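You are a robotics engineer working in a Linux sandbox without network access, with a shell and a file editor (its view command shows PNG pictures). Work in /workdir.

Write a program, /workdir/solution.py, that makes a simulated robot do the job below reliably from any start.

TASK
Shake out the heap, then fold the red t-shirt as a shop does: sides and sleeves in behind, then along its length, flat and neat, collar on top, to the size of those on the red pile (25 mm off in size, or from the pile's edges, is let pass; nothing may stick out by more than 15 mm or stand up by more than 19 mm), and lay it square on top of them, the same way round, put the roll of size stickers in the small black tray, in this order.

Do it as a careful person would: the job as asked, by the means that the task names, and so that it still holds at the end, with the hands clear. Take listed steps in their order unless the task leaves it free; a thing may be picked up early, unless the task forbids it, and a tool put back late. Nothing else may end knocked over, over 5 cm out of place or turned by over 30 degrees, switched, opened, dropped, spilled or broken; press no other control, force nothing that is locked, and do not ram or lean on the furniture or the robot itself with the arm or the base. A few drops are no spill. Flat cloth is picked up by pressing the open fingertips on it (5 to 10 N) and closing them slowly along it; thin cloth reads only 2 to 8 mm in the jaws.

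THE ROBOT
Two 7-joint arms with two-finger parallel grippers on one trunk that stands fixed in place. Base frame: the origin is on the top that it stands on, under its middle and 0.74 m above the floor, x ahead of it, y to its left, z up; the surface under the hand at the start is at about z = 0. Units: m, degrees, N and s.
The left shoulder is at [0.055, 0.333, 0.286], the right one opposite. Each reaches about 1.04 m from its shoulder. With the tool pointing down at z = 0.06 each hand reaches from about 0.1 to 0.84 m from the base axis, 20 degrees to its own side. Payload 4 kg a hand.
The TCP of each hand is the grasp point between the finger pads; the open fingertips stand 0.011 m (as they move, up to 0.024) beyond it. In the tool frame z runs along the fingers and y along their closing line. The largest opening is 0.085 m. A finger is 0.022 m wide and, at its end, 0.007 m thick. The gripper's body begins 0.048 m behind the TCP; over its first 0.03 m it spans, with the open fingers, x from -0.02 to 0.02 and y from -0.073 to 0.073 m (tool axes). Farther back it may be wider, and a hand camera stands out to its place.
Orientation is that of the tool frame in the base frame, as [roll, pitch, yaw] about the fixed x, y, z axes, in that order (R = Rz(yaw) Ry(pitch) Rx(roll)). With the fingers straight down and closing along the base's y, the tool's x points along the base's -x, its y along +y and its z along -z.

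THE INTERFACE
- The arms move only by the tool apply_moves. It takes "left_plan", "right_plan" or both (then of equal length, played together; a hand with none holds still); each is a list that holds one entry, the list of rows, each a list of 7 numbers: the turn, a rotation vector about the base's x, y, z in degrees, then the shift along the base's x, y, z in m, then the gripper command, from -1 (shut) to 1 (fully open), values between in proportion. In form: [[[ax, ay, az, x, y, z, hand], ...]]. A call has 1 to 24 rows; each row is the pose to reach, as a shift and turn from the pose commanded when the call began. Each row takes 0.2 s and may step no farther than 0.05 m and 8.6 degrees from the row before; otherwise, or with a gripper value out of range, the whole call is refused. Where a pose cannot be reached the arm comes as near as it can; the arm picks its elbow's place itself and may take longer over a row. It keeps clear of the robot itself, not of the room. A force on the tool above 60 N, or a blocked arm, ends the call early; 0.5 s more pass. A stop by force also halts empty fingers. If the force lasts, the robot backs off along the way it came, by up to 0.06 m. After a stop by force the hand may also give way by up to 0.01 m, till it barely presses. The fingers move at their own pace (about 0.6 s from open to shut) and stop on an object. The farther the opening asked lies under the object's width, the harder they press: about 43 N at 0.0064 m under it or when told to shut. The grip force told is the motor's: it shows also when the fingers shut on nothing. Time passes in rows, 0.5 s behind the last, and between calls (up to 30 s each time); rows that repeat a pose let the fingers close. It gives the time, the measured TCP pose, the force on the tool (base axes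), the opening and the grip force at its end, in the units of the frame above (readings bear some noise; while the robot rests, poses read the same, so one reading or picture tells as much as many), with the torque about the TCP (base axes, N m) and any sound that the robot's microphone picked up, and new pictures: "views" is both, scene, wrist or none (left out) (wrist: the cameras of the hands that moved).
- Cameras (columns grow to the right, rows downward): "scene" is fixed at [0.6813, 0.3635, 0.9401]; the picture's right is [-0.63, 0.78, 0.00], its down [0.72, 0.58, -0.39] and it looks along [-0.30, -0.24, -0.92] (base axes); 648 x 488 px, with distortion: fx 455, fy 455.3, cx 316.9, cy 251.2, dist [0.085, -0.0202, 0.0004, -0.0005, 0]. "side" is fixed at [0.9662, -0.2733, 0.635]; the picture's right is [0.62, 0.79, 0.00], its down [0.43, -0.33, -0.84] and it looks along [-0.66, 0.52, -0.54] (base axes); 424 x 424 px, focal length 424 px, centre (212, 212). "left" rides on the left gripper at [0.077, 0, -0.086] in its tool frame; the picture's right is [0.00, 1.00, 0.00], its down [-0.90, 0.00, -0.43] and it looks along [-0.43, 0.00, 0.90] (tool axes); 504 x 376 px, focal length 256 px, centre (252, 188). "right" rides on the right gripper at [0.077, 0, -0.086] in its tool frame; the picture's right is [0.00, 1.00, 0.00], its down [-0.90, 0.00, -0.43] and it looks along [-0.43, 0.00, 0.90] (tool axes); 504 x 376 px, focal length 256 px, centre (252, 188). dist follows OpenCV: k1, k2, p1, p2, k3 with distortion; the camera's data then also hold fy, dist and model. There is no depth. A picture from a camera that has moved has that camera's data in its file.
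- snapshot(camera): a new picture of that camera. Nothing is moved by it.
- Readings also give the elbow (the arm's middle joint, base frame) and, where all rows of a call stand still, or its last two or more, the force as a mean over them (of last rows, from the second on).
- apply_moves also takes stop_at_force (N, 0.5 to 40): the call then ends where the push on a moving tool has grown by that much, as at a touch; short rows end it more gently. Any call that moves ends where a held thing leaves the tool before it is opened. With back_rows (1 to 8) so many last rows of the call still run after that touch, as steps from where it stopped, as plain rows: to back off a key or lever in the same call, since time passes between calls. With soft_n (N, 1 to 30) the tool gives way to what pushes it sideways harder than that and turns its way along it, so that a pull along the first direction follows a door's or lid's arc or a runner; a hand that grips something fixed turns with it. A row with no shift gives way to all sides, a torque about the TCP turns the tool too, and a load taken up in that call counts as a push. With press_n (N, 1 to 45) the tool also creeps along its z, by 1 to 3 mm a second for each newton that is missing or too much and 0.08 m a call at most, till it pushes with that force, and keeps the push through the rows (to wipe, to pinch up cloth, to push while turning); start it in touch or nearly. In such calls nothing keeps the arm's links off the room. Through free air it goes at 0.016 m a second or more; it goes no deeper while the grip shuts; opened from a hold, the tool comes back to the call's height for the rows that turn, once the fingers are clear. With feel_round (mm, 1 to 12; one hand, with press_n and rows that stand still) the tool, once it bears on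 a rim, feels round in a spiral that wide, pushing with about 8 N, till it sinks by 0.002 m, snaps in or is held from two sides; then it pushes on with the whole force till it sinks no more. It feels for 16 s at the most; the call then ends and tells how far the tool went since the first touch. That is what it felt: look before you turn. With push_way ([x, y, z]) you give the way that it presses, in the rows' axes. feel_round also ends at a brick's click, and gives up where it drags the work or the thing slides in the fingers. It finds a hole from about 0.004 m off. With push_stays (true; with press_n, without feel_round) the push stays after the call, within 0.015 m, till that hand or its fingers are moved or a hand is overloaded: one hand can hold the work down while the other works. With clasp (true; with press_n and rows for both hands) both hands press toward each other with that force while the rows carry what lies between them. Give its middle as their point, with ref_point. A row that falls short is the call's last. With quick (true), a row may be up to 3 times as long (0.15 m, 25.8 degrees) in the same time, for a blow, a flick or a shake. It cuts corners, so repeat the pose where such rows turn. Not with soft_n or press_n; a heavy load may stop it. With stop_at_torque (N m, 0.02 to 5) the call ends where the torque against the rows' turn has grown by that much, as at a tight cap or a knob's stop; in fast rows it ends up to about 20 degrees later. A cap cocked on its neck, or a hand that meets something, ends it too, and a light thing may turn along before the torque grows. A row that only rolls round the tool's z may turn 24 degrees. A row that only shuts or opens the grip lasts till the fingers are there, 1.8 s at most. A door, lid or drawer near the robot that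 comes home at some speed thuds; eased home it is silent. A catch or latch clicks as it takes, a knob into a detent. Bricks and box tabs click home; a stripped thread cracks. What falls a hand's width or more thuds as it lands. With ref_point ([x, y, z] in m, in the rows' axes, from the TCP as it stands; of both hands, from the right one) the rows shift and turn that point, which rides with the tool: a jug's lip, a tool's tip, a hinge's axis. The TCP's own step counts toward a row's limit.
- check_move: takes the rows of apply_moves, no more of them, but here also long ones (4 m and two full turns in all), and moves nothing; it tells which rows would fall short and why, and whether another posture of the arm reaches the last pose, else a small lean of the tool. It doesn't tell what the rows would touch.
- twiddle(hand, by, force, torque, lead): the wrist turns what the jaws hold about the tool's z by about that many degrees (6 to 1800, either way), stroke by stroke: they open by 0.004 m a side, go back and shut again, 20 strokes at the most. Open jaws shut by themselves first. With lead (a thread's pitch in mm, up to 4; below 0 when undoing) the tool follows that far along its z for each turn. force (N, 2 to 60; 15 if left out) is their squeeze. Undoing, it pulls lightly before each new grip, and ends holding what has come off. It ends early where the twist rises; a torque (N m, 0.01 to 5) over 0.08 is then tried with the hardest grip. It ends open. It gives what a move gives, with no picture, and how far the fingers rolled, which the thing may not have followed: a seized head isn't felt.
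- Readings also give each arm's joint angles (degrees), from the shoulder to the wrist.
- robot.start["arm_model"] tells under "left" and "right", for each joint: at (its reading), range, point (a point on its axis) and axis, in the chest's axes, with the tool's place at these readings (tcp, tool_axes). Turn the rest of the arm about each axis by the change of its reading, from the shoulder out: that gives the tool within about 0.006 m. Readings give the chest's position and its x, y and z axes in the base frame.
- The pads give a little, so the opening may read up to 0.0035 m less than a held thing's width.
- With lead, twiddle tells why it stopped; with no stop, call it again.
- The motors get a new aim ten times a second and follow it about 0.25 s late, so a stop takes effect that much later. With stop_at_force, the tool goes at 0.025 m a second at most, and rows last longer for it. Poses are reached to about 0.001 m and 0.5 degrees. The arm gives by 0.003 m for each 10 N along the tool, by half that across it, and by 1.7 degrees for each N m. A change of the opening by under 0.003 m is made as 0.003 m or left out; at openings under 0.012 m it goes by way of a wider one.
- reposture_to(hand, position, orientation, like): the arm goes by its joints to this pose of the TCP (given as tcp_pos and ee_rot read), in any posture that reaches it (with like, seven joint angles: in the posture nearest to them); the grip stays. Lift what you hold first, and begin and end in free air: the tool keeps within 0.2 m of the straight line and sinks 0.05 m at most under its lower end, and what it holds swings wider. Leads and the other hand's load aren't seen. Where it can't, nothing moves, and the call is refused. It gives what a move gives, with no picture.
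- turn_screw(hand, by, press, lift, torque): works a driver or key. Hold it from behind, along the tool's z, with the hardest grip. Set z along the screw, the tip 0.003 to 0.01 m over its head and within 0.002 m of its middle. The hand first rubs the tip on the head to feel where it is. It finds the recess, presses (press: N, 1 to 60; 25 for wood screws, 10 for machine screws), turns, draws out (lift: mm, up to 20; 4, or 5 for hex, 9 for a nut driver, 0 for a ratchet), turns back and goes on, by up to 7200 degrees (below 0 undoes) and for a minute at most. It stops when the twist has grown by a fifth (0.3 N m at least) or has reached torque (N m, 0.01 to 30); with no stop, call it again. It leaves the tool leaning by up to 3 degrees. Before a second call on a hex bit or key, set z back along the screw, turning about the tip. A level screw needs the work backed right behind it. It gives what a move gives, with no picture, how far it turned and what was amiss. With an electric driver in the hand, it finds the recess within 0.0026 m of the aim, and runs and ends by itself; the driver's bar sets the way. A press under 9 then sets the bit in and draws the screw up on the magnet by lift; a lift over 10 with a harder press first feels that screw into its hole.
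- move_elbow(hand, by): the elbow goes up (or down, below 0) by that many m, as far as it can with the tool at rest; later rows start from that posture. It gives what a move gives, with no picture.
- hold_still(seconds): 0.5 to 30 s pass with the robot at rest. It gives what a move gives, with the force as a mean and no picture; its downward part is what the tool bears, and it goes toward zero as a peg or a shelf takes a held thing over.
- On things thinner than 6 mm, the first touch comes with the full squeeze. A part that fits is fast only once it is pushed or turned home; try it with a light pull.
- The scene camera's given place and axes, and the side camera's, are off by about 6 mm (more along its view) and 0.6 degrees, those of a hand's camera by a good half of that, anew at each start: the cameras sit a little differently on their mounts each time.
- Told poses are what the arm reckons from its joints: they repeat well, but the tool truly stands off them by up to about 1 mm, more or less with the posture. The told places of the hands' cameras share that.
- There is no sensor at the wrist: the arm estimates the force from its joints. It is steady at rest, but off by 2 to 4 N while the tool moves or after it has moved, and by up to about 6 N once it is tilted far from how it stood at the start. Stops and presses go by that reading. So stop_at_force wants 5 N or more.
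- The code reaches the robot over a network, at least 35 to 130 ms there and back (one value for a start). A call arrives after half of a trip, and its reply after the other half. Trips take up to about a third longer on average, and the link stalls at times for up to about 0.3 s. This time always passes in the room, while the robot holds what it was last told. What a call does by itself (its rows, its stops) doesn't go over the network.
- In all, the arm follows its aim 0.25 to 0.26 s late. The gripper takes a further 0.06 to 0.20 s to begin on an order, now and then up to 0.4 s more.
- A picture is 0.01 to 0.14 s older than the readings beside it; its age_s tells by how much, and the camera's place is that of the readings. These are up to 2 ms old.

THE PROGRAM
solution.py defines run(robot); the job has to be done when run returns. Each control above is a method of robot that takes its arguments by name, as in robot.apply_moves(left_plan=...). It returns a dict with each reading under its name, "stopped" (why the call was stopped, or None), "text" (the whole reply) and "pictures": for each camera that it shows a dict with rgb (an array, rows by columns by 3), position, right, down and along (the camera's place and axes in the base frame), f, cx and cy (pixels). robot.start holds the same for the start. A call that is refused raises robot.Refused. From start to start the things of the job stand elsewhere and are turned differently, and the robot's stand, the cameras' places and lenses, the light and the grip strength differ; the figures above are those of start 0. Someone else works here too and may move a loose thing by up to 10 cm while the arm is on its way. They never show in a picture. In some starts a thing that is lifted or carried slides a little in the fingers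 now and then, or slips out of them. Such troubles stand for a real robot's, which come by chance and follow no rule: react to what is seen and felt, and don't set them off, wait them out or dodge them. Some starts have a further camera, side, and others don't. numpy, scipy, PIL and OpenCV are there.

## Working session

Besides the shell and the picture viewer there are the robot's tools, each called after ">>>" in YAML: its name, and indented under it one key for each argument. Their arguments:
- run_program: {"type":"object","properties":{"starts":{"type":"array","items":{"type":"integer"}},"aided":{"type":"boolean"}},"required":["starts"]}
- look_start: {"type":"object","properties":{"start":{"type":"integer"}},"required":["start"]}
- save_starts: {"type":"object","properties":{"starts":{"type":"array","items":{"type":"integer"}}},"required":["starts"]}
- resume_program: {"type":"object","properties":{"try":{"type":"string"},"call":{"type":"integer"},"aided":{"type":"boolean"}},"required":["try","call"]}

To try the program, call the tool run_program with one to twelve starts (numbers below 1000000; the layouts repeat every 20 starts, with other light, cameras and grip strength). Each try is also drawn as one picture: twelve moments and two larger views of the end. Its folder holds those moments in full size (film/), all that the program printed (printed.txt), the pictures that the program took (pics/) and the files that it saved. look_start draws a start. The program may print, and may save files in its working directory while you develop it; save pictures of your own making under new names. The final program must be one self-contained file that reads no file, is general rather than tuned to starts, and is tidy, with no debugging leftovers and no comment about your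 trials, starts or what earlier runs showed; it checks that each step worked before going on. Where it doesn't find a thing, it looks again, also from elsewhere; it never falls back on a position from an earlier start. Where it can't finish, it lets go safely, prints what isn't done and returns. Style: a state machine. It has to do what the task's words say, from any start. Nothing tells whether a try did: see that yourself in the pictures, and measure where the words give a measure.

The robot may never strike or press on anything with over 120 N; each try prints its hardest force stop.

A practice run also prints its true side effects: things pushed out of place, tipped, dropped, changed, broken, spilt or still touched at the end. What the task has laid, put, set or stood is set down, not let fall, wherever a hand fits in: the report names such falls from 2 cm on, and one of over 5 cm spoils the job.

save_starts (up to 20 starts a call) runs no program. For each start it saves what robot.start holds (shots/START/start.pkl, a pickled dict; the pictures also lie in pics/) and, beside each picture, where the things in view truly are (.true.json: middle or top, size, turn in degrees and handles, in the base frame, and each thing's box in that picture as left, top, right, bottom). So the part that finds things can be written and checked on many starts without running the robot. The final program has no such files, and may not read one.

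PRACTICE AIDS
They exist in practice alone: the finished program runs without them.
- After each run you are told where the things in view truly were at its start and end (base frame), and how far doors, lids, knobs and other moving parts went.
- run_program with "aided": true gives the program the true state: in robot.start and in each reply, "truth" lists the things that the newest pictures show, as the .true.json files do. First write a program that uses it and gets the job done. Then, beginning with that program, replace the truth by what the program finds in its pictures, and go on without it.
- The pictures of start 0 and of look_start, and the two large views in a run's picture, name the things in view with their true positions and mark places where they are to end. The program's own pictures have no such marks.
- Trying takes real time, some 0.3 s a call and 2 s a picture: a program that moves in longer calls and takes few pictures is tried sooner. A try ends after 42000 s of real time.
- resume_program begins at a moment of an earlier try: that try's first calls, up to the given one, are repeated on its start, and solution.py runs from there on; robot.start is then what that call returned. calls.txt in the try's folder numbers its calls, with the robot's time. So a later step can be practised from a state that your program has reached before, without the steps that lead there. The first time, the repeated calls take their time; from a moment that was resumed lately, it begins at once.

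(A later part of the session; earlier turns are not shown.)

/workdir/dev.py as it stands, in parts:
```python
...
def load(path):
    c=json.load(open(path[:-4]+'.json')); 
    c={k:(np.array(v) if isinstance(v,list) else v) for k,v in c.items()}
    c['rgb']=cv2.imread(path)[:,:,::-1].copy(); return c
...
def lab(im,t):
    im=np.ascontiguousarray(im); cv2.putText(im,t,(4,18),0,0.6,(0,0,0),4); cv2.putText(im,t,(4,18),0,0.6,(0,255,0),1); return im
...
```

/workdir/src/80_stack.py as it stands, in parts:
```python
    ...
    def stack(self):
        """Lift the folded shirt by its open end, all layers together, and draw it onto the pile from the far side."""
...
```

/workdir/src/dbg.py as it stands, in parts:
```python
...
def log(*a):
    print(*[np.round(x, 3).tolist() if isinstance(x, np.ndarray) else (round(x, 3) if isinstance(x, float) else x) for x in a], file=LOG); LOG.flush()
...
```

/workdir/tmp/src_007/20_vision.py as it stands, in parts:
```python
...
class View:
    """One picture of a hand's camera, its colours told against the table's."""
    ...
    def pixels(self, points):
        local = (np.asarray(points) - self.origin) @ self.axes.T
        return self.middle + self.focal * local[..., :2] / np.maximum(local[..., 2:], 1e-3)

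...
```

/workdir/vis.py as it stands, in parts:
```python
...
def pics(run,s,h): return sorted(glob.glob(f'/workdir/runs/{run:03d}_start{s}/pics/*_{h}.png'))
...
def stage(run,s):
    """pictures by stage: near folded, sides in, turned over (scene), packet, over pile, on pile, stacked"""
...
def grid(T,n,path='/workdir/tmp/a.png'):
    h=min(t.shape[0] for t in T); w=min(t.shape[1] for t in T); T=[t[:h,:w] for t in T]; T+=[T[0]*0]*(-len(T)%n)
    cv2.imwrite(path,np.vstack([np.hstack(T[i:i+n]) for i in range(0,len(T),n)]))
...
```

View /workdir/tmp/a.png

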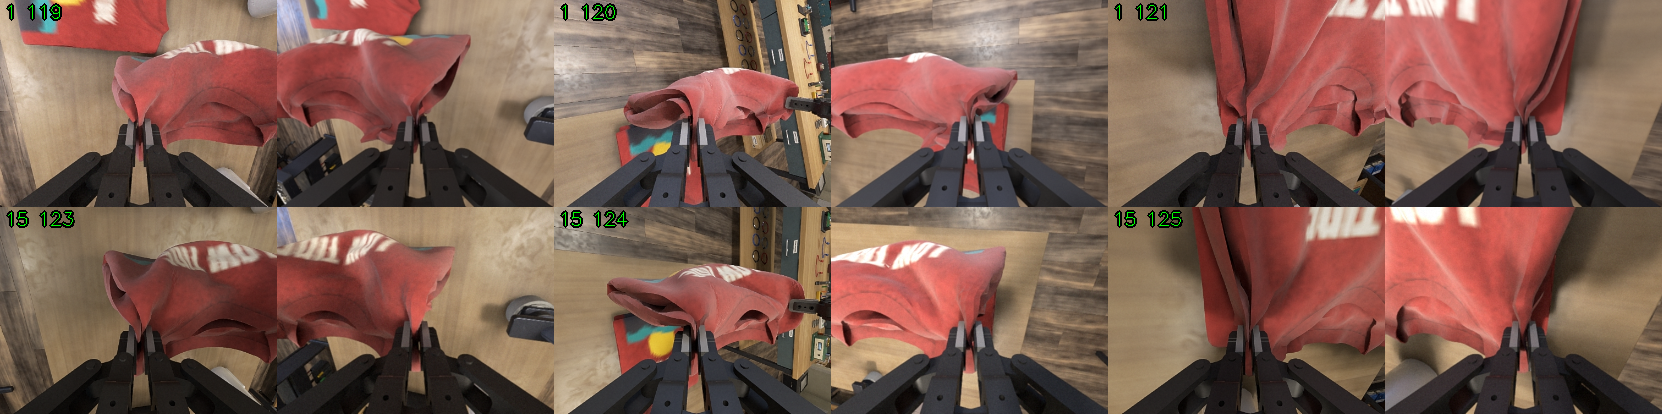

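```bash
cd /workdir && python3 - <<'E'
from vis import *
T=[]
for s in (1,4,6,9,18,14,0,5,11,12,15):
    st=stage(8,s); f=[f for f in pics(8,s,'left') if f<st['near']][-1]
    L=[x for x in open(f'runs/008_start{s}/log.txt') if x.startswith('hem fold')][0]; p=[float(x) for x in re.findall(r'-?\d+\.\d+',L)][:2]
    v=load(f); V=View(v,0.085); g=np.stack(np.meshgrid(p[0]+np.linspace(0.13,-0.04,255),p[1]+np.linspace(0.06,-0.16,330),indexing='ij'),-1)
    at=V.pixels(np.dstack([g,np.full(g.shape[:2],0.008)])).astype(np.float32)
    im=cv2.remap(cv2.imread(f),at[...,0],at[...,1],cv2.INTER_CUBIC); im=np.clip((im.astype(float)-30)*1.5,0,255).astype(np.uint8)
    cv2.rectangle(im,(90-16,195-42),(90+16,195+24),(255,255,255),1); T.append(lab(im,str(s)))
grid(T,4)
E
for s in 1 4 6 9 18 14 0 5 11 12 15; do echo -n "$s: "; grep -A6 "^hem fold" runs/008_start$s/log.txt | grep -m1 "^pinched" | cut -d' ' -f5-12; done
```

```text
1: [0.389, 0.525, 0.002], [-1.8, 0.1, 5.7], 0.0023, -23)
4: [0.394, 0.356, 0.008], [0.0, -1.2, 3.5], 0.0028, -37)
6: [0.384, 0.427, 0.006], [-1.1, -0.9, 5.9], 0.0032, -23)
9: [0.372, 0.505, 0.004], [-0.1, 1.4, 7.1], 0.0029, -19)
18: [0.38, 0.386, 0.006], [-2.0, -0.2, 2.7], 0.0028, -36)
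14: [0.396, 0.356, 0.005], [-1.0, 2.1, 6.3], 0.0036, -13)
0: [0.389, 0.411, 0.004], [-3.1, 0.1, 4.2], 0.0036, -12)
5: [0.383, 0.605, 0.005], [0.4, 0.3, 3.7], 0.0039, -40)
11: [0.392, 0.366, 0.005], [-2.7, -0.9, 6.9], 0.0048, -9)
12: [0.399, 0.376, 0.005], [1.1, 0.9, 6.6], 0.004, -13)
15: [0.401, 0.383, 0.004], [-3.3, 0.6, 2.7], 0.0076, -1)
```

View /workdir/tmp/a.png

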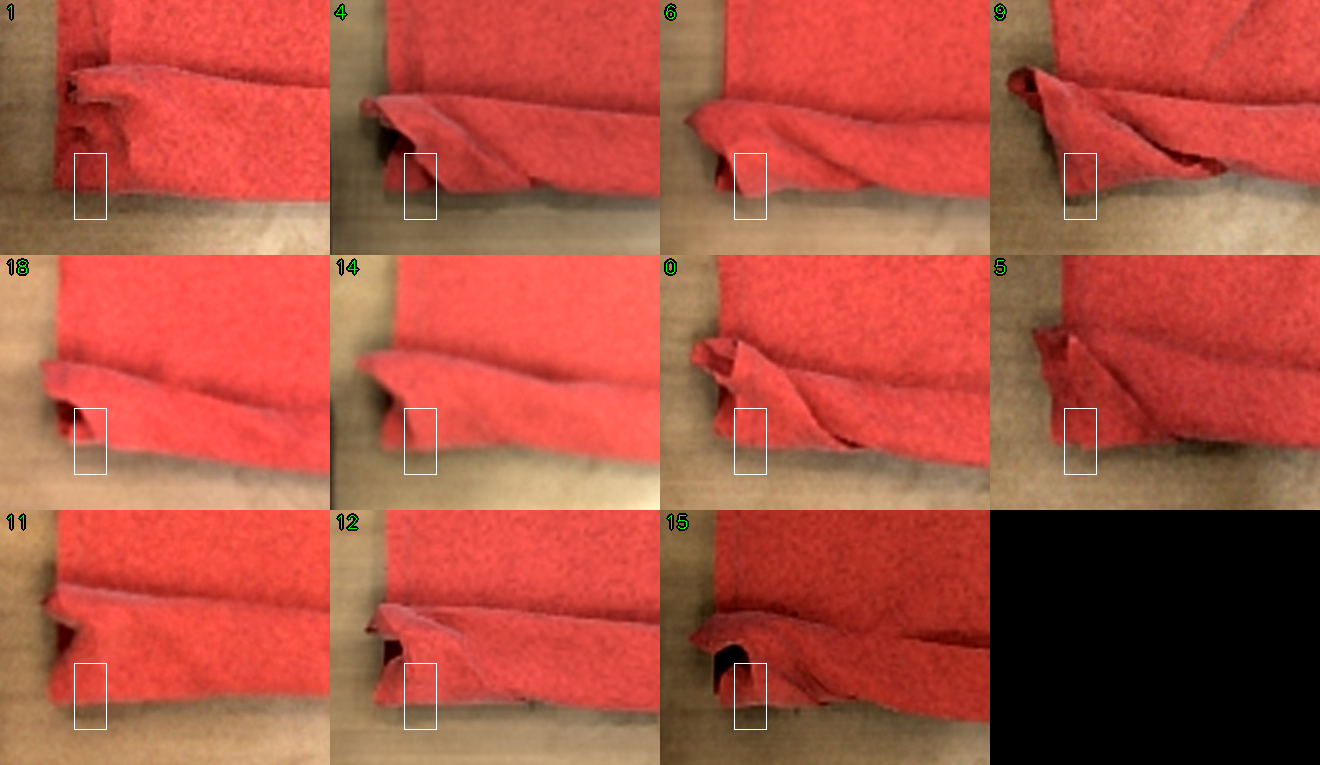

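```bash
cd /workdir && wc -l src/*.py && cat src/50_job.py
```

```text
  195 src/10_motion.py
  187 src/20_vision.py
   94 src/30_things.py
   86 src/40_cloth.py
  183 src/50_job.py
   88 src/55_small.py
  109 src/60_shake.py
  164 src/70_fold.py
   82 src/80_stack.py
   30 src/90_run.py
   95 src/base.py
   33 src/dbg.py
   13 src/e1.py
   17 src/e2.py
   59 src/e3.py
   35 src/e5.py
 1470 total


# ---------------------------------------------------------------- the job

FAST = 0.5
SHOULDER_GRIP = 0.05   # how far down from the collar's peaks a shoulder is held
APART = {'left': np.array([-10.0, 0.0]), 'right': np.array([14.0, 0.0])}   # leans that keep the wrists apart
ARCH = ((-0.7, 0.35), (0.0, 0.7), (0.65, 0.45), (1.0, 0.0))   # a flap's way over its fold line, in flap lengths


class Trouble(Exception):
    """A step did not work; carries the state to go on with."""

    def __init__(self, what, state):
        super().__init__(what)
        self.state = state


def peer(hand, spot, height, yaw):
    """The waypoint that aims a hand's camera at a spot, from as nearly above it as the arm reaches."""
    outward = unit(np.asarray(spot)[:2] - SHOULDER[hand][:2])
    for back in np.arange(0.0, 0.5, 0.01):
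        lean = -12 * along(yaw) + np.degrees(np.arctan2(back, height)) * outward
        p = above(np.asarray(spot)[:2] - back * outward, height) + tool_rotation(yaw, lean).apply([-0.077, 0, 0.086 + TIP])
        if reaches(hand, p, lean[None])[0]:
            return to(p, yaw, WIDE, lean)
    return to(above(spot, height - 0.12), yaw, WIDE)


def stance(hand, p, closing, usual=None, wanted=(0.0, 0.0), tilt=0.0):
    """Yaw and lean at p that close the fingers as nearly along this heading as the reach allows.

    Both fingertips are level, unless the tool is to tilt that way.
    """
    usual = 160 * SIDE[hand] if usual is None else usual
    options = []
    for twist in range(-90, 91, 5):
        yaw = wrap(closing - 90, usual, 180) + twist
        for less in np.arange(0, tilt + 1, 3):
            tilted = (tilt - less) * along(closing + twist)
            lean = least_lean(hand, p, tilted + along(yaw) * (along(yaw) @ wanted), along(yaw))
            if lean is not None and 45 <= yaw * SIDE[hand] <= 285 and abs(wrist_roll(hand, p, yaw, lean)) < 166:
                aside = lean - tilted
                cost = abs(twist) + 2 * less + 0.7 * np.linalg.norm(aside - wanted) + 3 * max(0, np.linalg.norm(aside) - 28)
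                options.append((cost, yaw, lean))
    if not options:
        raise Trouble('a place is out of reach', 'gather')
    return min(options, key=lambda option: option[0])[1:]


class Job:
    """The state machine: each state is a method that gives the name of the next."""

    def __init__(self, robot):
        self.robot, self.arms = robot, Arms(robot)
        self.pile = self.basket = self.table_edge = self.tray_home = None
        self.move = self.arms.move

    # ---- looking

    def views(self, hands, hide_pile=True):
        """The newest pictures of these hands, blind to the other arm and to the pile."""
        views = []
        for hand in hands:
            view = View(self.arms.reply['pictures'][hand], self.arms.width(hand))
            other = HANDS[hand == 'left']
            p, turn = self.arms.tcp(other)
            wrist = p + turn.apply([0, 0, -0.31])
            view.hide(p + turn.apply([[0, 0, 0], [0, 0.04, -0.07], [0, -0.04, -0.07], [0.07, 0, -0.1]]), 0.045)
            view.hide([p + turn.apply([0, 0, -0.1]), wrist], 0.06)
            view.hide(np.linspace(wrist, self.arms.reply[other + '_elbow'], 5), 0.06)
            if hide_pile and self.pile is not None:
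                view.hide([above(c, z) for c in self.pile.corners(0.008) for z in (0, PILE_TOP)])
            views.append(view)
        return views

    def look(self, hide_pile=True, **ways):
        """Move hands to where they see well, and take their pictures."""
        ways = {h: (w if isinstance(w, list) else [w]) + [to()] for h, w in ways.items()}
        self.move(ways, FAST, views='wrist')
        if any(h not in (self.arms.reply.get('pictures') or {}) for h in ways):
            self.move({h: to() for h in ways}, views='wrist')
        views = self.views(list(ways), hide_pile)
        for hand in ways:
            self.arms.keep_elbow_up(hand)
        return views

    def bench(self):
        """The part of the table where the shirt may lie."""
        return (GRID_X > 0.125) & (GRID_X < self.table_edge - 0.004) & (GRID_Y < self.basket[1] + 0.01)

    def pile_side(self):
        return self.pile.corners()[:, 1].max()

    # ---- handling cloth

    def holds(self, hand):
        return 0.0012 < self.arms.width(hand) < 0.03

    def pinch(self, grips, gap, z=0.003, anchors=None, force=7):
        """Press the open fingertips on the cloth and shut them along it. grips: hand -> (place, yaw, lean).

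        With an anchor way, the finger on that side stays where it is and the other comes to it.
        """
        short = 0.013 * (gap / WIDE) ** 2
        self.move({h: to(above(p, z + 0.045), yaw, gap, lean) for h, (p, yaw, lean) in grips.items()}, FAST)
        tips = {h: above(p, z + 0.004) + short * tool_rotation(yaw, lean).apply([0, 0, 1]) for h, (p, yaw, lean) in grips.items()}
        self.move({h: to(tips[h], lean=grips[h][2]) for h in grips}, 0.15)
        ways = {}
        for hand, (_, yaw, lean) in grips.items():
            closing, state = tool_rotation(yaw, lean).apply([0, 1, 0])[:2], self.arms.state(hand)
            drift = (unit(closing) @ anchors[hand]) * gap / 2 if anchors else 0.0
            shut = state[:3] + above(drift * closing, 0) - short * above(np.radians(lean), 0)
            ways[hand] = [to(rows=3), to(shut, gap=0.0, lean=state[4:6], rows=5), to()]
        self.move(ways, press_n=force)
        show(self.arms, 'pinched')

    def take_edges(self, edges, inward, depth, tilt, least, usual=None, leans=None):
        """Scoop up all layers at these points of an edge, and try again where the jaws hold less than least.

        The tool tilts so that the outer finger runs on the table and pushes the edge up against the inner one.
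        """
        empty = list(edges)
        for deeper, steeper in ((0.0, 0), (0.008, 5), (0.016, 2)):
            gap = depth + deeper + 0.016
            z = max(0.006, gap / 2 * np.sin(np.radians(tilt + steeper)) + 0.001)
            places = {h: edges[h] + (depth + deeper - gap / 2) * inward[h] for h in empty}
            grips = {h: (p, *stance(h, above(p, z), heading(inward[h]), (usual or {}).get(h), (leans or {}).get(h, (0.0, 0.0)),
                                    tilt + steeper)) for h, p in places.items()}
            log('edge grips', *[(h, np.round(p, 3).tolist(), round(y), np.round(l).tolist()) for h, (p, y, l) in grips.items()], gap)
            self.move({h: to(above(p, np.clip(self.arms.tip(h)[2], 0.07, 0.14)), yaw, gap, lean - inward[h] * (lean @ inward[h]))
                       for h, (p, yaw, lean) in grips.items()}, FAST)
            self.pinch(grips, gap, z, inward)
            empty = [h for h in empty if self.arms.width(h) < least]
            if not empty:
                return
            self.let_go({h: -inward[h] for h in empty}, depth + deeper)
        raise Trouble('the edge of the cloth cannot be pinched', 'gather')

    def check_hold(self, hands, state):
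        if not all(self.holds(h) for h in hands):
            raise Trouble('the cloth is not in the fingers', state)

    def let_go(self, hands, gap=0.025, rise=0.07):
        """Open the fingers a little and lift them off. Given a way for each hand, only the finger on that side moves."""
        ways = {}
        for hand in hands:
            state = self.arms.state(hand)
            away = above(hands[hand] * gap / 2, 0) if isinstance(hands, dict) else 0.0
            ways[hand] = [to(state[:3] + away, gap=gap, lean=state[4:6], rows=2), to(rows=2)]
            ways[hand] += [to(state[:3] + 1.3 * away + [0, 0, up], lean=state[4:6], rows=2) for up in (0.02, rise)]
        self.move(ways)

    # ---- the table and the things on it

    def survey(self):
        for hand in ('right', 'left'):
            self.arms.unwind(hand, np.array([0.42, 0.3 * SIDE[hand], 0.40, 180 * SIDE[hand], 0, 0]))
        return 'find_things'

    def find_things(self):
        for x, y in ((0.5, 0.32), (0.42, 0.24), (0.58, 0.44)):
            left, right = self.look(left=peer('left', [x, y], 0.62, 180), right=peer('right', [x, y - 0.64], 0.62, -180), hide_pile=False)
            tray, pile = find_tray(left), find_print(right.plan(PILE_TOP))
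            if tray is None or pile is None:
                continue
            left, right = self.look(left=peer('left', tray.middle + [0.02, 0.08], 0.56, 270),
                                    right=peer('right', pile[0] - 0.075 * pile[1], 0.585, -270), hide_pile=False)
            tray, self.pile, self.table_edge = find_tray(left), find_pile(right), find_table_edge(left)
            self.basket = None if tray is None else find_basket(left, tray)
            if all(thing is not None for thing in (tray, self.pile, self.basket, self.table_edge)):
                log('found', tray.middle, self.pile.middle, heading(self.pile.way), self.pile.length, self.pile.width, self.basket, self.table_edge)
                return 'clear_roll'
        raise Trouble('the pile, the tray or the basket is not found', 'give_up')

    def seek(self, finder, near):
        """Find a small thing with the left camera: from over where it was, then from round about."""
        for shift, height in (((0, 0), 0.33), ((-0.05, -0.08), 0.5), ((0, 0.12), 0.5), ((-0.1, -0.3), 0.55)):
            view, = self.look(left=peer('left', np.asarray(near) + shift - [0.03, 0], height, 180))
            found = finder(view)
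            if found is not None:
                return found
        return None
```

```bash
cd /workdir && cat src/70_fold.py && cat variants.json
```

```text
    # ---- folding

    def near_line(self):
        """Where the side nearest to the robot is to be folded."""
        return float(np.clip(self.table_edge - 0.53, 0.225, 0.26))

    def turn_over(self):
        """Lift by shoulder and hem, so that the sleeve drops behind, and draw the shirt onto its front."""
        near = 0.37
        side = self.pile.corners()[np.argsort(-self.pile.corners()[:, 1])[:2]]
        side = side[np.argsort(side[:, 0])]
        y = np.interp([self.near_line() + 0.06, self.near_line() + 0.24], side[:, 0], side[:, 1]).max()
        y += np.clip((self.basket[1] - y - HEM[0]) / 2.5, 0.015, 0.035) + SHOULDER_GRIP
        span = 0.618

        def station(x, z, slack=0.0, ahead=0.0):
            return {'left': to([x - ahead, y + span - slack / 2, z + 0.08], 90), 'right': to([x, y + slack / 2, z], self.shoulder_yaw)}

        right, left = self.arms.tip('right'), self.arms.tip('left')
        inward = 0.02 * unit(above(left - right, 0))
        self.carry([{'left': to(above(left - inward, 0.22)), 'right': to(above(right + inward, 0.2))},
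                    station(self.table_edge - 0.15, 0.58, 0.03), station(self.table_edge - 0.1, 0.6)], 0.35)
        show(self.arms, 'tent')
        self.check_hold(HANDS, 'gather')
        far = self.table_edge + 0.04
        self.carry([station(far - 0.1, 0.53), station(far - 0.14, 0.6), station(far, 0.57)], 0.5)
        self.carry([station(far, self.table_edge - near - 0.02), station(near + 0.08, 0.05, ahead=0.02),
                    station(near + 0.03, 0.014, ahead=0.02), station(near, 0.008, ahead=0.02)], 0.24)
        show(self.arms, 'on its front')
        self.check_hold(HANDS, 'gather')
        self.move({'left': [to([near + 0.02, y + span, 0.07]), to([near + VARIANT.get('corner', 0.055), y + span, 0.016])]}, 0.15)
        self.let_go(['left'])
        self.frame = Box([near + self.half_width() - 0.01, y - SHOULDER_GRIP], [0, 1], 0, 0)
        return 'fold_near'

    def fold_near(self):
        """Take the hem where it is folded, let the near side hang straight, and lay the fold down taut."""
        frame = self.frame
        view, = self.look(left=[to(above(self.arms.tip('left'), 0.2)), peer('left', frame.at(0.6, -0.02), 0.52, 180)])
        cloth = Cloth([view], self.bench())
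        end = Box(frame.at(HEM[0] - 0.1, 0.0), frame.way, 0.2, 2 * self.half_width())
        side, hem = end.edge(cloth.mask, cloth.seen, 1, 1, 0.08), end.edge(cloth.mask, cloth.seen, 0, 1, 0.06)
        show(self.arms, 'corner over')
        if min(len(side), len(hem)) < 8:
            raise Trouble('the hem is not seen', 'gather')
        corner = end.at(np.median(hem[-8:, 1]) - 0.024, np.median(side[-6:, 1]))
        log('hem fold', corner, side[::4, 1], hem[::4, 1], 'far', cloth.tip(frame.way - normal(frame.way)))
        outward = normal(frame.way)
        self.take_edges({'left': corner}, {'left': -outward}, VARIANT.get('hemdepth', 0.028), VARIANT.get('hemtilt', 11), 0.0028, {'left': 90})
        near, (left, right) = self.near_line(), (self.arms.tip(h) for h in HANDS)
        span = np.linalg.norm(left - right) + VARIANT.get('taut', 0.008)

        def station(x, z):
            return {'left': to([x, right[1] + span, z], 90), 'right': to([x, right[1], z])}

        hang = right[0] + 0.29
        self.carry([station(right[0] + 0.08, 0.09), station(hang, 0.3)], 0.3)
        self.carry([station(hang - 0.01, 0.27), station(hang, 0.31)] * 2, 0.4)
        show(self.arms, 'hung')
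        self.check_hold(HANDS, 'gather')
        self.carry([station(near + 0.075, 0.05), station(near + 0.025, 0.014), station(near, 0.008)], 0.2)
        show(self.arms, 'laid again')
        self.let_go({h: outward for h in HANDS})
        self.frame = Box([near + self.half_width() - 0.01, frame.middle[1]], frame.way, 0, 0)
        return 'fold_far'

    def see_shirt(self, across=-0.08):
        """Look at the whole length of the shirt."""
        ways = {h: [to(above(self.arms.tip(h), max(0.2, self.arms.tip(h)[2]))),
                    to(above(self.frame.at(0.35 + 0.24 * SIDE[h], across), 0.42), 270 * SIDE[h], WIDE)] for h in HANDS}
        return Cloth(self.look(**ways), self.bench())

    def pull_sleeve_in(self, over):
        """Draw the far sleeve, which hangs over the table's edge by so much, onto the table."""
        across = CUFF_TOP[1] - over - 0.025
        place = self.frame.at(np.interp(across, [SEAM[1], CUFF_TOP[1]], [SEAM[0], CUFF_TOP[0]]) + 0.04, -across)
        yaw, lean = stance('right', above(place, 0.003), heading(self.frame.way))
        self.move({'right': to(above(place, 0.2), yaw, 0.03, lean)}, FAST)
        self.pinch({'right': (place, yaw, lean)}, 0.03)
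        pull = (over + 0.025) * normal(self.frame.way)
        self.move({'right': [to(above(place + 0.4 * pull, 0.03)), to(above(place + pull, 0.016))]}, 0.15)
        self.let_go(['right'])

    def fold_far(self):
        """Fold the far side and its sleeve over onto the back."""
        cloth, half = self.see_shirt(), self.half_width()
        show(self.arms, 'near folded')
        shape = np.vstack([trace(NECK[:3], 1), trace(NECK + [SEAM, CUFF_TOP, CUFF_LOW, ARMPIT, HEM, (HEM[0], 0.0)], -1)])
        frame, miss = cloth.fit(shape, self.frame, 0.06, 10)
        edge = Box(frame.at(0.36, 0), frame.way, 0.7, 2 * half).edge(cloth.mask, cloth.seen, 1, 1, 0.09)
        log('far fit', frame.middle, heading(frame.way), miss, 'near edge', edge[::3, 1])
        if miss > 0.012 or len(edge) < 10:
            raise Trouble('the shirt does not lie flat', 'gather')
        slope, offset = np.polyfit(edge[:, 0] + 0.36, edge[:, 1], 1)
        strip = Box(frame.at(0, offset - half), along(heading(frame.way) + np.degrees(slope)), 0, 0)
        self.frame, inward = frame, normal(strip.way)
        cuff = frame.at(CUFF_TOP[0], -CUFF_TOP[1])
        over = cuff[0] - self.table_edge
        if over > 0.004:
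            self.pull_sleeve_in(over)
            cloth = self.see_shirt()
            show(self.arms, 'pulled in')
        corner = cloth.tip(strip.way - inward, frame.at(HEM[0], -HEM[1]), 0.07)
        tip = cloth.tip(-inward - 0.3 * strip.way, cuff, 0.18)
        if corner is None or tip is None:
            raise Trouble('the far corners are not seen', 'gather')
        places = {'left': corner - 0.016 * strip.way + 0.016 * inward, 'right': tip + 0.006 * strip.way + 0.018 * inward}
        grips = {'left': (places['left'], *stance('left', above(places['left'], 0.003), heading(inward), 90)),
                 'right': (places['right'], *stance('right', above(places['right'], 0.003), heading(strip.way)))}
        log('far grips', grips, 'tip', tip, 'cuff', cuff, 'strip', strip.middle, heading(strip.way))
        self.move({h: to(above(p, 0.2), yaw, 0.03, lean) for h, (p, yaw, lean) in grips.items()}, FAST)
        self.pinch(grips, 0.03, anchors={h: inward for h in HANDS})
        self.check_hold(HANDS, 'fold_far')
        flat = {'left': self.arms.tip('left')[:2], 'right': places['right'] + (cuff - tip) * (over > 0.004)}
        ways = {}
        for hand, taken_up in (('left', 0.004), ('right', 0.045)):
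            down, across = strip.local(flat[hand])
            flap = -half - across - taken_up
            ways[hand] = [to(above(strip.at(down, share * flap - half), 0.018 + up * flap)) for share, up in ARCH]
        self.move(ways, 0.2)
        show(self.arms, 'far over')
        held = [self.holds(h) for h in HANDS]
        self.let_go({h: inward for h in HANDS})
        if not all(held):
            raise Trouble('the far side slipped from the fingers', 'fold_far')
        self.frame = strip
        return 'fold_length'

    def fold_length(self):
        """Lift the collar end by the shoulders and turn it over onto the hem."""
        cloth = self.see_shirt(0.0)
        show(self.arms, 'sides in')
        strip = Box(self.frame.at(HEM[0] / 2, 0), self.frame.way, HEM[0], 2 * self.half_width()).fitted(cloth.mask, cloth.seen)
        if strip is None:
            raise Trouble('the folded sides are not seen', 'gather')
        top = strip.edge(cloth.mask, cloth.seen, 0, -1, 0.06)
        log('strip', strip.middle, heading(strip.way), strip.length, strip.width, 'top', top[::3, 1],
            'near', strip.edge(cloth.mask, cloth.seen, 1, 1)[::3, 1], 'far', strip.edge(cloth.mask, cloth.seen, 1, -1)[::3, 1])
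        frame = Box(strip.at(-strip.length / 2, 0), strip.way, 0, 0)
        sides = {h: -SIDE[h] * (strip.width / 2 - 0.028) for h in HANDS}
        shoulders = {h: strip.at(-np.interp(sides[h], top[:, 0], top[:, 1]), sides[h]) for h in HANDS}
        self.take_edges(shoulders, {h: frame.way for h in HANDS}, 0.03, VARIANT.get('shtilt', 0), 0.0025, leans=APART)
        held_at = {h: frame.local(self.arms.tip(h)[:2])[0] for h in HANDS}
        fold = self.pile.length + VARIANT.get('longer', 0.008)
        drag = min(frame.at(2 * fold, 0)[1] - VARIANT.get('peaks', 0.25), frame.at(fold, 0)[1] - self.pile_side() - 0.03)
        log('held at', held_at, 'fold', fold, 'drag', drag)

        def station(share, z, moved=drag):
            apart = np.clip(0.33 - share / 1.5, 0, 1)
            return {h: to(above(frame.at(fold + share * (fold - held_at[h]) - moved, sides[h]), z), lean=apart * APART[h]) for h in HANDS}

        self.carry([station(-1, 0.07, 0.0), station(-1, 0.07, drag + 0.04)], 0.2)
        show(self.arms, 'dragged')
        self.check_hold(HANDS, 'fold_length')
        self.carry([station(share, max(0.016 + 0.2 * up, 0.08 * (share < 0))) for share, up in ARCH], 0.22, views='both')
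        show(self.arms, 'turned over')
        held = [self.holds(h) for h in HANDS]
        self.let_go({h: frame.way for h in HANDS}, 0.03)
        if not all(held):
            raise Trouble('the collar end slipped from the fingers', 'gather')
        self.packet = Box(frame.at(1.5 * fold - drag, 0), -frame.way, fold, strip.width)
        return 'stack'

{"0":{"peaks":0.23},"1":{"grip":"side","taut":0.014},"3":{"peaks":0.22,"tilt":22,"taut":0.014,"corner":0.04},"4":{"grip":"side","hemtilt":16,"peaks":0.28},"5":{"grip":"side","hemtilt":16,"shtilt":9},"6":{"grip":"side","tilt":24,"taut":0.003,"corner":0.04},"9":{"shtilt":9,"tilt":13,"bite":0.03,"hemdepth":0.022},"11":{"grip":"side","hemdepth":0.035,"peaks":0.27},"12":{"longer":0.0,"taut":0.014},"14":{"bite":0.015,"hemtilt":7,"peaks":0.27,"tilt":15},"15":{"grip":"side","tilt":13,"longer":0.014,"peaks":0.27},"18":{"longer":0.014,"hemtilt":16,"hemdepth":0.022,"corner":0.04}}
```

```bash
cd /workdir && cat src/80_stack.py src/90_run.py src/60_shake.py
```

```text
    # ---- onto the pile

    def see_packet(self):
        """The folded shirt on the table, seen by the left camera from straight above."""
        lifted = {h: to(above(self.arms.tip(h), max(0.2, self.arms.tip(h)[2]))) for h in HANDS}
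        view, _ = self.look(left=[lifted['left'], peer('left', self.packet.middle, 0.55, 180)],
                            right=[lifted['right'], to([0.36, -0.4, 0.35], -180, WIDE)])
        cloth = Cloth([view], self.bench(), 0.01)
        packet, self.seen = self.packet.fitted(cloth.mask, cloth.seen), cloth
        found = find_print(cloth.plan, cloth.mask)
        if packet is None or found is None:
            raise Trouble('the folded shirt is not seen', 'gather')
        log('packet', packet.middle, heading(packet.way), packet.length, packet.width, 'sun', packet.local(found[0]), heading(found[1]))
        for axis in (0, 1):
            for sign in (-1, 1):
                log('   edge', axis, sign, packet.edge(cloth.mask, cloth.seen, axis, sign)[::3, 1])
        return packet

    def stack(self):
        """Lift the folded shirt by its open end, all layers together, and draw it onto the pile from the far side."""
        packet, pile = self.see_packet(), self.pile
        show(self.arms, 'folded')
        side = VARIANT.get('grip') == 'side'
        half, hem = packet.length / 2, 2 * packet.length - HEM[0]
        if VARIANT.get('grip') == 'side':
            inward = {h: -SIDE[h] * normal(packet.way) for h in HANDS}
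            down = max(hem, 0.035) + 0.018 - half
            edges = {h: packet.edge(self.seen.mask, self.seen.seen, 1, SIDE[h]) for h in HANDS}
            edges = {h: packet.at(down, SIDE[h] * np.interp(down, e[:, 0], e[:, 1])) for h, e in edges.items()}
            self.take_edges(edges, inward, 0.03, VARIANT.get('tilt', 18), 0.003, {'left': 90, 'right': -270})
        else:
            top = packet.edge(self.seen.mask, self.seen.seen, 0, -1, 0.06)
            sides = {h: SIDE[h] * (packet.width / 2 - 0.028) for h in HANDS}
            edges = {h: -np.interp(sides[h], top[:, 0], top[:, 1]) for h in HANDS}
            depth = max(hem - half - np.mean(list(edges.values())), 0.008) + VARIANT.get('bite', 0.022)
            log('end grip', edges, 'hem', hem, 'depth', depth)
            self.take_edges({h: packet.at(edges[h], sides[h]) for h in HANDS}, {h: packet.way for h in HANDS}, min(depth, 0.06),
                            VARIANT.get('tilt', 18), 0.003, {h: 170 * SIDE[h] for h in HANDS}, {'left': APART['left']})
        held = {h: packet.local(self.arms.tip(h)[:2]) for h in HANDS}
        states = {h: self.arms.state(h) for h in HANDS}
        down = np.mean([held[h][0] for h in HANDS])
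        hang, turn = half - down, wrap(heading(pile.way) - heading(packet.way), 90)

        def station(middle, z, share, tilted=1.0):
            """The hands with the line between them at middle, turned by a share of the whole turn."""
            frame, ways = Box(middle, along(heading(packet.way) + share * turn), 0, 0), {}
            for hand in HANDS:
                p, lean = frame.at(held[hand][0] - down, held[hand][1]), states[hand][4:6]
                lean = tilted * np.linalg.norm(lean) * along(heading(lean) + share * turn)
                lean[0] = min(lean[0], np.degrees((p[0] - 0.235) / WRIST_TO_TIP) + 30 * (1 - share))
                ways[hand] = to(above(p, z), min(states[hand][3] + share * turn, 280), lean=lean)
            return ways

        begin, end = packet.at(down, 0), pile.at(down - 0.003, 0.003)
        start, first, top = begin + hang * packet.way, end + (hang + 0.025) * pile.way, PILE_TOP + hang + 0.035
        log('stack', held, turn, first, end)
        self.carry([station(begin + 0.04 * packet.way, 0.06, 0, 0.3 + 0.7 * side), station(start, hang + 0.02, 0, side)], 0.24, views='both')
        show(self.arms, 'peeled')
        self.check_hold(HANDS, 'stack')
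        self.carry([station(start, top, 0, side)] + [station(start + u * (first - start), top, u, max(u, side)) for u in np.linspace(0.2, 1, 5)], 0.2, views='both')
        show(self.arms, 'over the pile')
        self.check_hold(HANDS, 'gather')
        self.carry([station(first, top - 0.045, 1), station(end + 0.075 * pile.way, PILE_TOP + 0.075, 1),
                    station(end + 0.02 * pile.way, PILE_TOP + 0.028, 1), station(end, PILE_TOP + 0.018, 1)], 0.2, views='both')
        show(self.arms, 'on the pile')
        if VARIANT.get('grip') == 'side':
            self.let_go({h: SIDE[h] * normal(pile.way) for h in HANDS}, 0.035)
        else:
            self.let_go({h: -pile.way for h in HANDS}, 0.05)
        return 'inspect'

    def inspect(self):
        lifted = {h: to(above(self.arms.tip(h), 0.25)) for h in HANDS}
        self.move({'left': [lifted['left'], to([0.45, self.pile.middle[1] + 0.5, 0.3], 270, WIDE)], 'right': [lifted['right'], to()]}, FAST)
        view, _ = self.look(right=peer('right', self.pile.middle, 0.585, -270), left=to(), hide_pile=False)
        box = find_pile(view)
        show(self.arms, 'stacked')
        log('result', box and (self.pile.local(box.middle), heading(box.way) - heading(self.pile.way), box.length, box.width))
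        self.look(right=to(above(self.pile.at(0, -0.05), 0.22), -180, WIDE, (0, 0)), hide_pile=False)
        self.move({'right': to([0.4, -0.4, 0.35], -180)}, FAST)
        return 'return_tray'

    def give_up(self):
        for hand in HANDS:
            if self.holds(hand) and self.arms.gap[hand] < 0.01:
                self.move({hand: to(above(self.arms.tip(hand), 0.06))}, FAST)
                self.let_go([hand])
        if self.pile is not None:
            self.overview([0.48, self.middle_y()])
        show(self.arms, 'gave up')
        again, self.quit = getattr(self, 'quit', False), True
        return 'return_tray' if self.tray_home and not again else 'done'


VARIANT = {}


def run(robot):
    VARIANT.update(VARIANTS.get(round(robot.start['left_tcp_pos'][0], 4), {}))
    job, state, count = Job(robot), 'survey', 0
    state = restore(job) or state
    while state != 'done':
        log('==', state)
        remember(job, state)
        try:
            state = getattr(job, state)()
        except Trouble as trouble:
            log('TROUBLE', str(trouble))
            print('trouble in', state, ':', trouble)
            count += 1
            state = trouble.state if trouble.state == state and count < 3 and state[:4] in ('clea', 'retu', 'stow', 'take') else 'give_up'

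    # ---- from the heap to a spread shirt

    def middle_y(self):
        return (self.pile_side() + self.basket[1]) / 2

    def overview(self, centre, spread=0.26, skew=0.0, z=0.40):
        """Both cameras look in toward a place from either side of it."""
        return self.look(**{h: to([centre[0] + SIDE[h] * skew, centre[1] + SIDE[h] * spread, z], 270 * SIDE[h], WIDE) for h in HANDS})

    def stand_aside(self):
        return to([0.36, self.basket[1] + 0.05, 0.38], 230, WIDE)

    def take_tip(self, hand, tip, outward, gap, usual=None):
        """Look at a corner of the cloth from close by, then pinch it."""
        yaw, lean = stance(hand, above(tip, 0.005), heading(outward) + 90, usual)
        view, = self.look(**{hand: to(above(tip, 0.13), yaw, WIDE, lean)})
        cloth = Cloth([view], self.bench(), 0.006)
        again = cloth.tip(outward, tip, 0.06)
        if again is None or np.linalg.norm(again - tip) > 0.045:
            raise Trouble('the cloth has moved', 'gather')
        log('tip', tip, again, cloth.inward(again), yaw, lean)
        self.pinch({hand: (again + 0.018 * cloth.inward(again), yaw, lean)}, gap, z=0.008)

    def gather(self):
        """Take the bit that stands out most from the heap."""
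        cloth = Cloth(self.overview([self.table_edge - 0.3, self.middle_y() - 0.1]), self.bench(), 0.02)
        if area(cloth.mask) < 0.01:
            raise Trouble('the shirt is not found', 'gather')
        middle = GRID[cloth.mask].mean(0)
        views = self.overview(middle, 0.19, 0.12, 0.35) + self.overview(middle, 0.19, -0.12, 0.35)
        cloth = Cloth(views, self.bench(), 0.008)
        tip, middle = cloth.lobes()[0], GRID[cloth.mask].mean(0)
        log('lobes', [round(float(np.linalg.norm(t - middle)), 3) for t in cloth.lobes()[:3]])
        self.move({'left': self.stand_aside(), 'right': to(above(tip, 0.3), -180)}, FAST)
        self.take_tip('right', tip, unit(tip - middle), 0.05)
        return 'shake'

    def shake(self):
        """Let the shirt hang from that bit, shake it, and draw it off so that its lowest corner trails."""
        top = np.array([0.47, min(self.middle_y() + 0.08, 0.3), 0.88])
        self.move({'right': [to(above(self.arms.tip('right'), 0.25)), to(top, -140)]}, 0.4)
        self.check_hold(['right'], 'gather')
        self.move({'right': [to(top - [0, 0, 0.08]), to(top)] * 3 + [to(rows=2)]}, 0.7)
        show(self.arms, 'shaken')
        end = np.array([0.40, top[1] - 0.60, 0.33])
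        self.move({'right': [to(top - [0, 0.02, 0.14]), to(end, -100)]}, 0.3)
        self.check_hold(['right'], 'gather')
        outward = unit((top - end)[:2])
        view, = self.look(left=peer('left', top[:2] - 0.02 * outward, 0.5, 180))
        show(self.arms, 'trailing')
        tip = Cloth([view], self.bench(), 0.006).tip(outward)
        if tip is None:
            raise Trouble('no corner trails on the table', 'gather')
        self.take_tip('left', tip, outward, 0.05, 110)
        return 'spread'

    def hold_out(self, x, z, right_y, span, slope=0.0):
        """Waypoints for both hands, holding an edge of the shirt across the table."""
        return {'left': to([x, right_y + span, z + slope], 110), 'right': to([x, right_y, z], -110)}

    def carry(self, stations, speed, **options):
        return self.move({h: [station[h] for station in stations] for h in HANDS}, speed, **options)

    def spread(self):
        """Stretch the shirt between the two corners, shake it out and draw it onto the table."""
        x, y, span = self.table_edge - 0.02, self.pile_side() - 0.12, 0.745
        self.carry([self.hold_out(0.5, 0.35, y + 0.08, span - 0.16), self.hold_out(x - 0.1, 0.6, y + 0.04, span - 0.08)], 0.4)
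        self.check_hold(HANDS, 'gather')
        self.carry([self.hold_out(x - 0.1, 0.6, y, span)], 0.1, stop_at_force=7)
        show(self.arms, 'stretched')
        y, span = self.arms.tip('right')[1], self.arms.tip('left')[1] - self.arms.tip('right')[1]
        flap = [self.hold_out(x - 0.06, 0.52, y, span), self.hold_out(x - 0.1, 0.62, y, span)]
        self.carry(flap * 2 + [self.hold_out(x + 0.05, 0.56, y, span)], 0.6)
        self.check_hold(HANDS, 'gather')
        near = max(0.24, self.table_edge - 0.52)
        self.carry([self.hold_out(x + 0.05, 0.42, y, span), self.hold_out(near, 0.15, y, span),
                    {'left': to([near, y + span, 0.04]), 'right': to([near, y + 0.01, 0.06])}], 0.3)
        show(self.arms, 'laid')
        self.check_hold(HANDS, 'gather')
        drawn = np.array([0.15, 0.055, 0.0])   # the shirt comes to lie this much nearer than its held corners
        self.guess = frame_through([CUFF_TOP, (HEM[0], -HEM[1])], [self.arms.tip(h) - drawn for h in ('right', 'left')])
        self.let_go(['right'], gap=0.04)
        return 'take_shoulder'

    def take_shoulder(self):
        """Find the collar, and pinch the shoulder where the first side is to be folded."""
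        view, = self.look(right=[to(above(self.arms.tip('right'), 0.3), -150), peer('right', self.guess.at(0.12, -0.16), 0.5, -180)])
        show(self.arms, 'diagonal')
        cloth = Cloth([view], self.bench())
        shape = np.vstack([trace(NECK[:3], 1), trace(NECK + [SEAM, CUFF_TOP, CUFF_LOW, ARMPIT, (0.4, HEM[1])], -1)])
        frame, miss = cloth.fit(shape, self.guess, 0.12, 20)
        log('diagonal fit', frame.middle, heading(frame.way), miss, cloth.shows_letters(frame))
        if miss > 0.0085 or not cloth.shows_letters(frame):
            raise Trouble('the shirt does not lie with its front up', 'gather')
        collar = np.vstack([trace(NECK[:2], 1), trace(NECK + [SEAM, CUFF_TOP], -1)])
        place = frame.at(SHOULDER_GRIP, -self.half_width() - 0.018)
        yaw, lean = stance('right', above(place, 0.003), heading(frame.way) + 90, -150)
        view, = self.look(right=to(above(place, 0.16), yaw, WIDE, lean))
        frame, miss = Cloth([view], self.bench()).fit(collar, frame, 0.02, 6)
        log('shoulder', place, frame.at(SHOULDER_GRIP, -self.half_width() - 0.018), miss, yaw, lean)
        if miss > 0.009:
            raise Trouble('the shirt has moved', 'take_shoulder')
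        self.pinch({'right': (frame.at(SHOULDER_GRIP, -self.half_width() - 0.018), yaw, lean)}, 0.035)
        self.shoulder_yaw = yaw - heading(frame.way) + 90
        return 'turn_over'

    def half_width(self):
        return self.pile.width / 2 + 0.002
```

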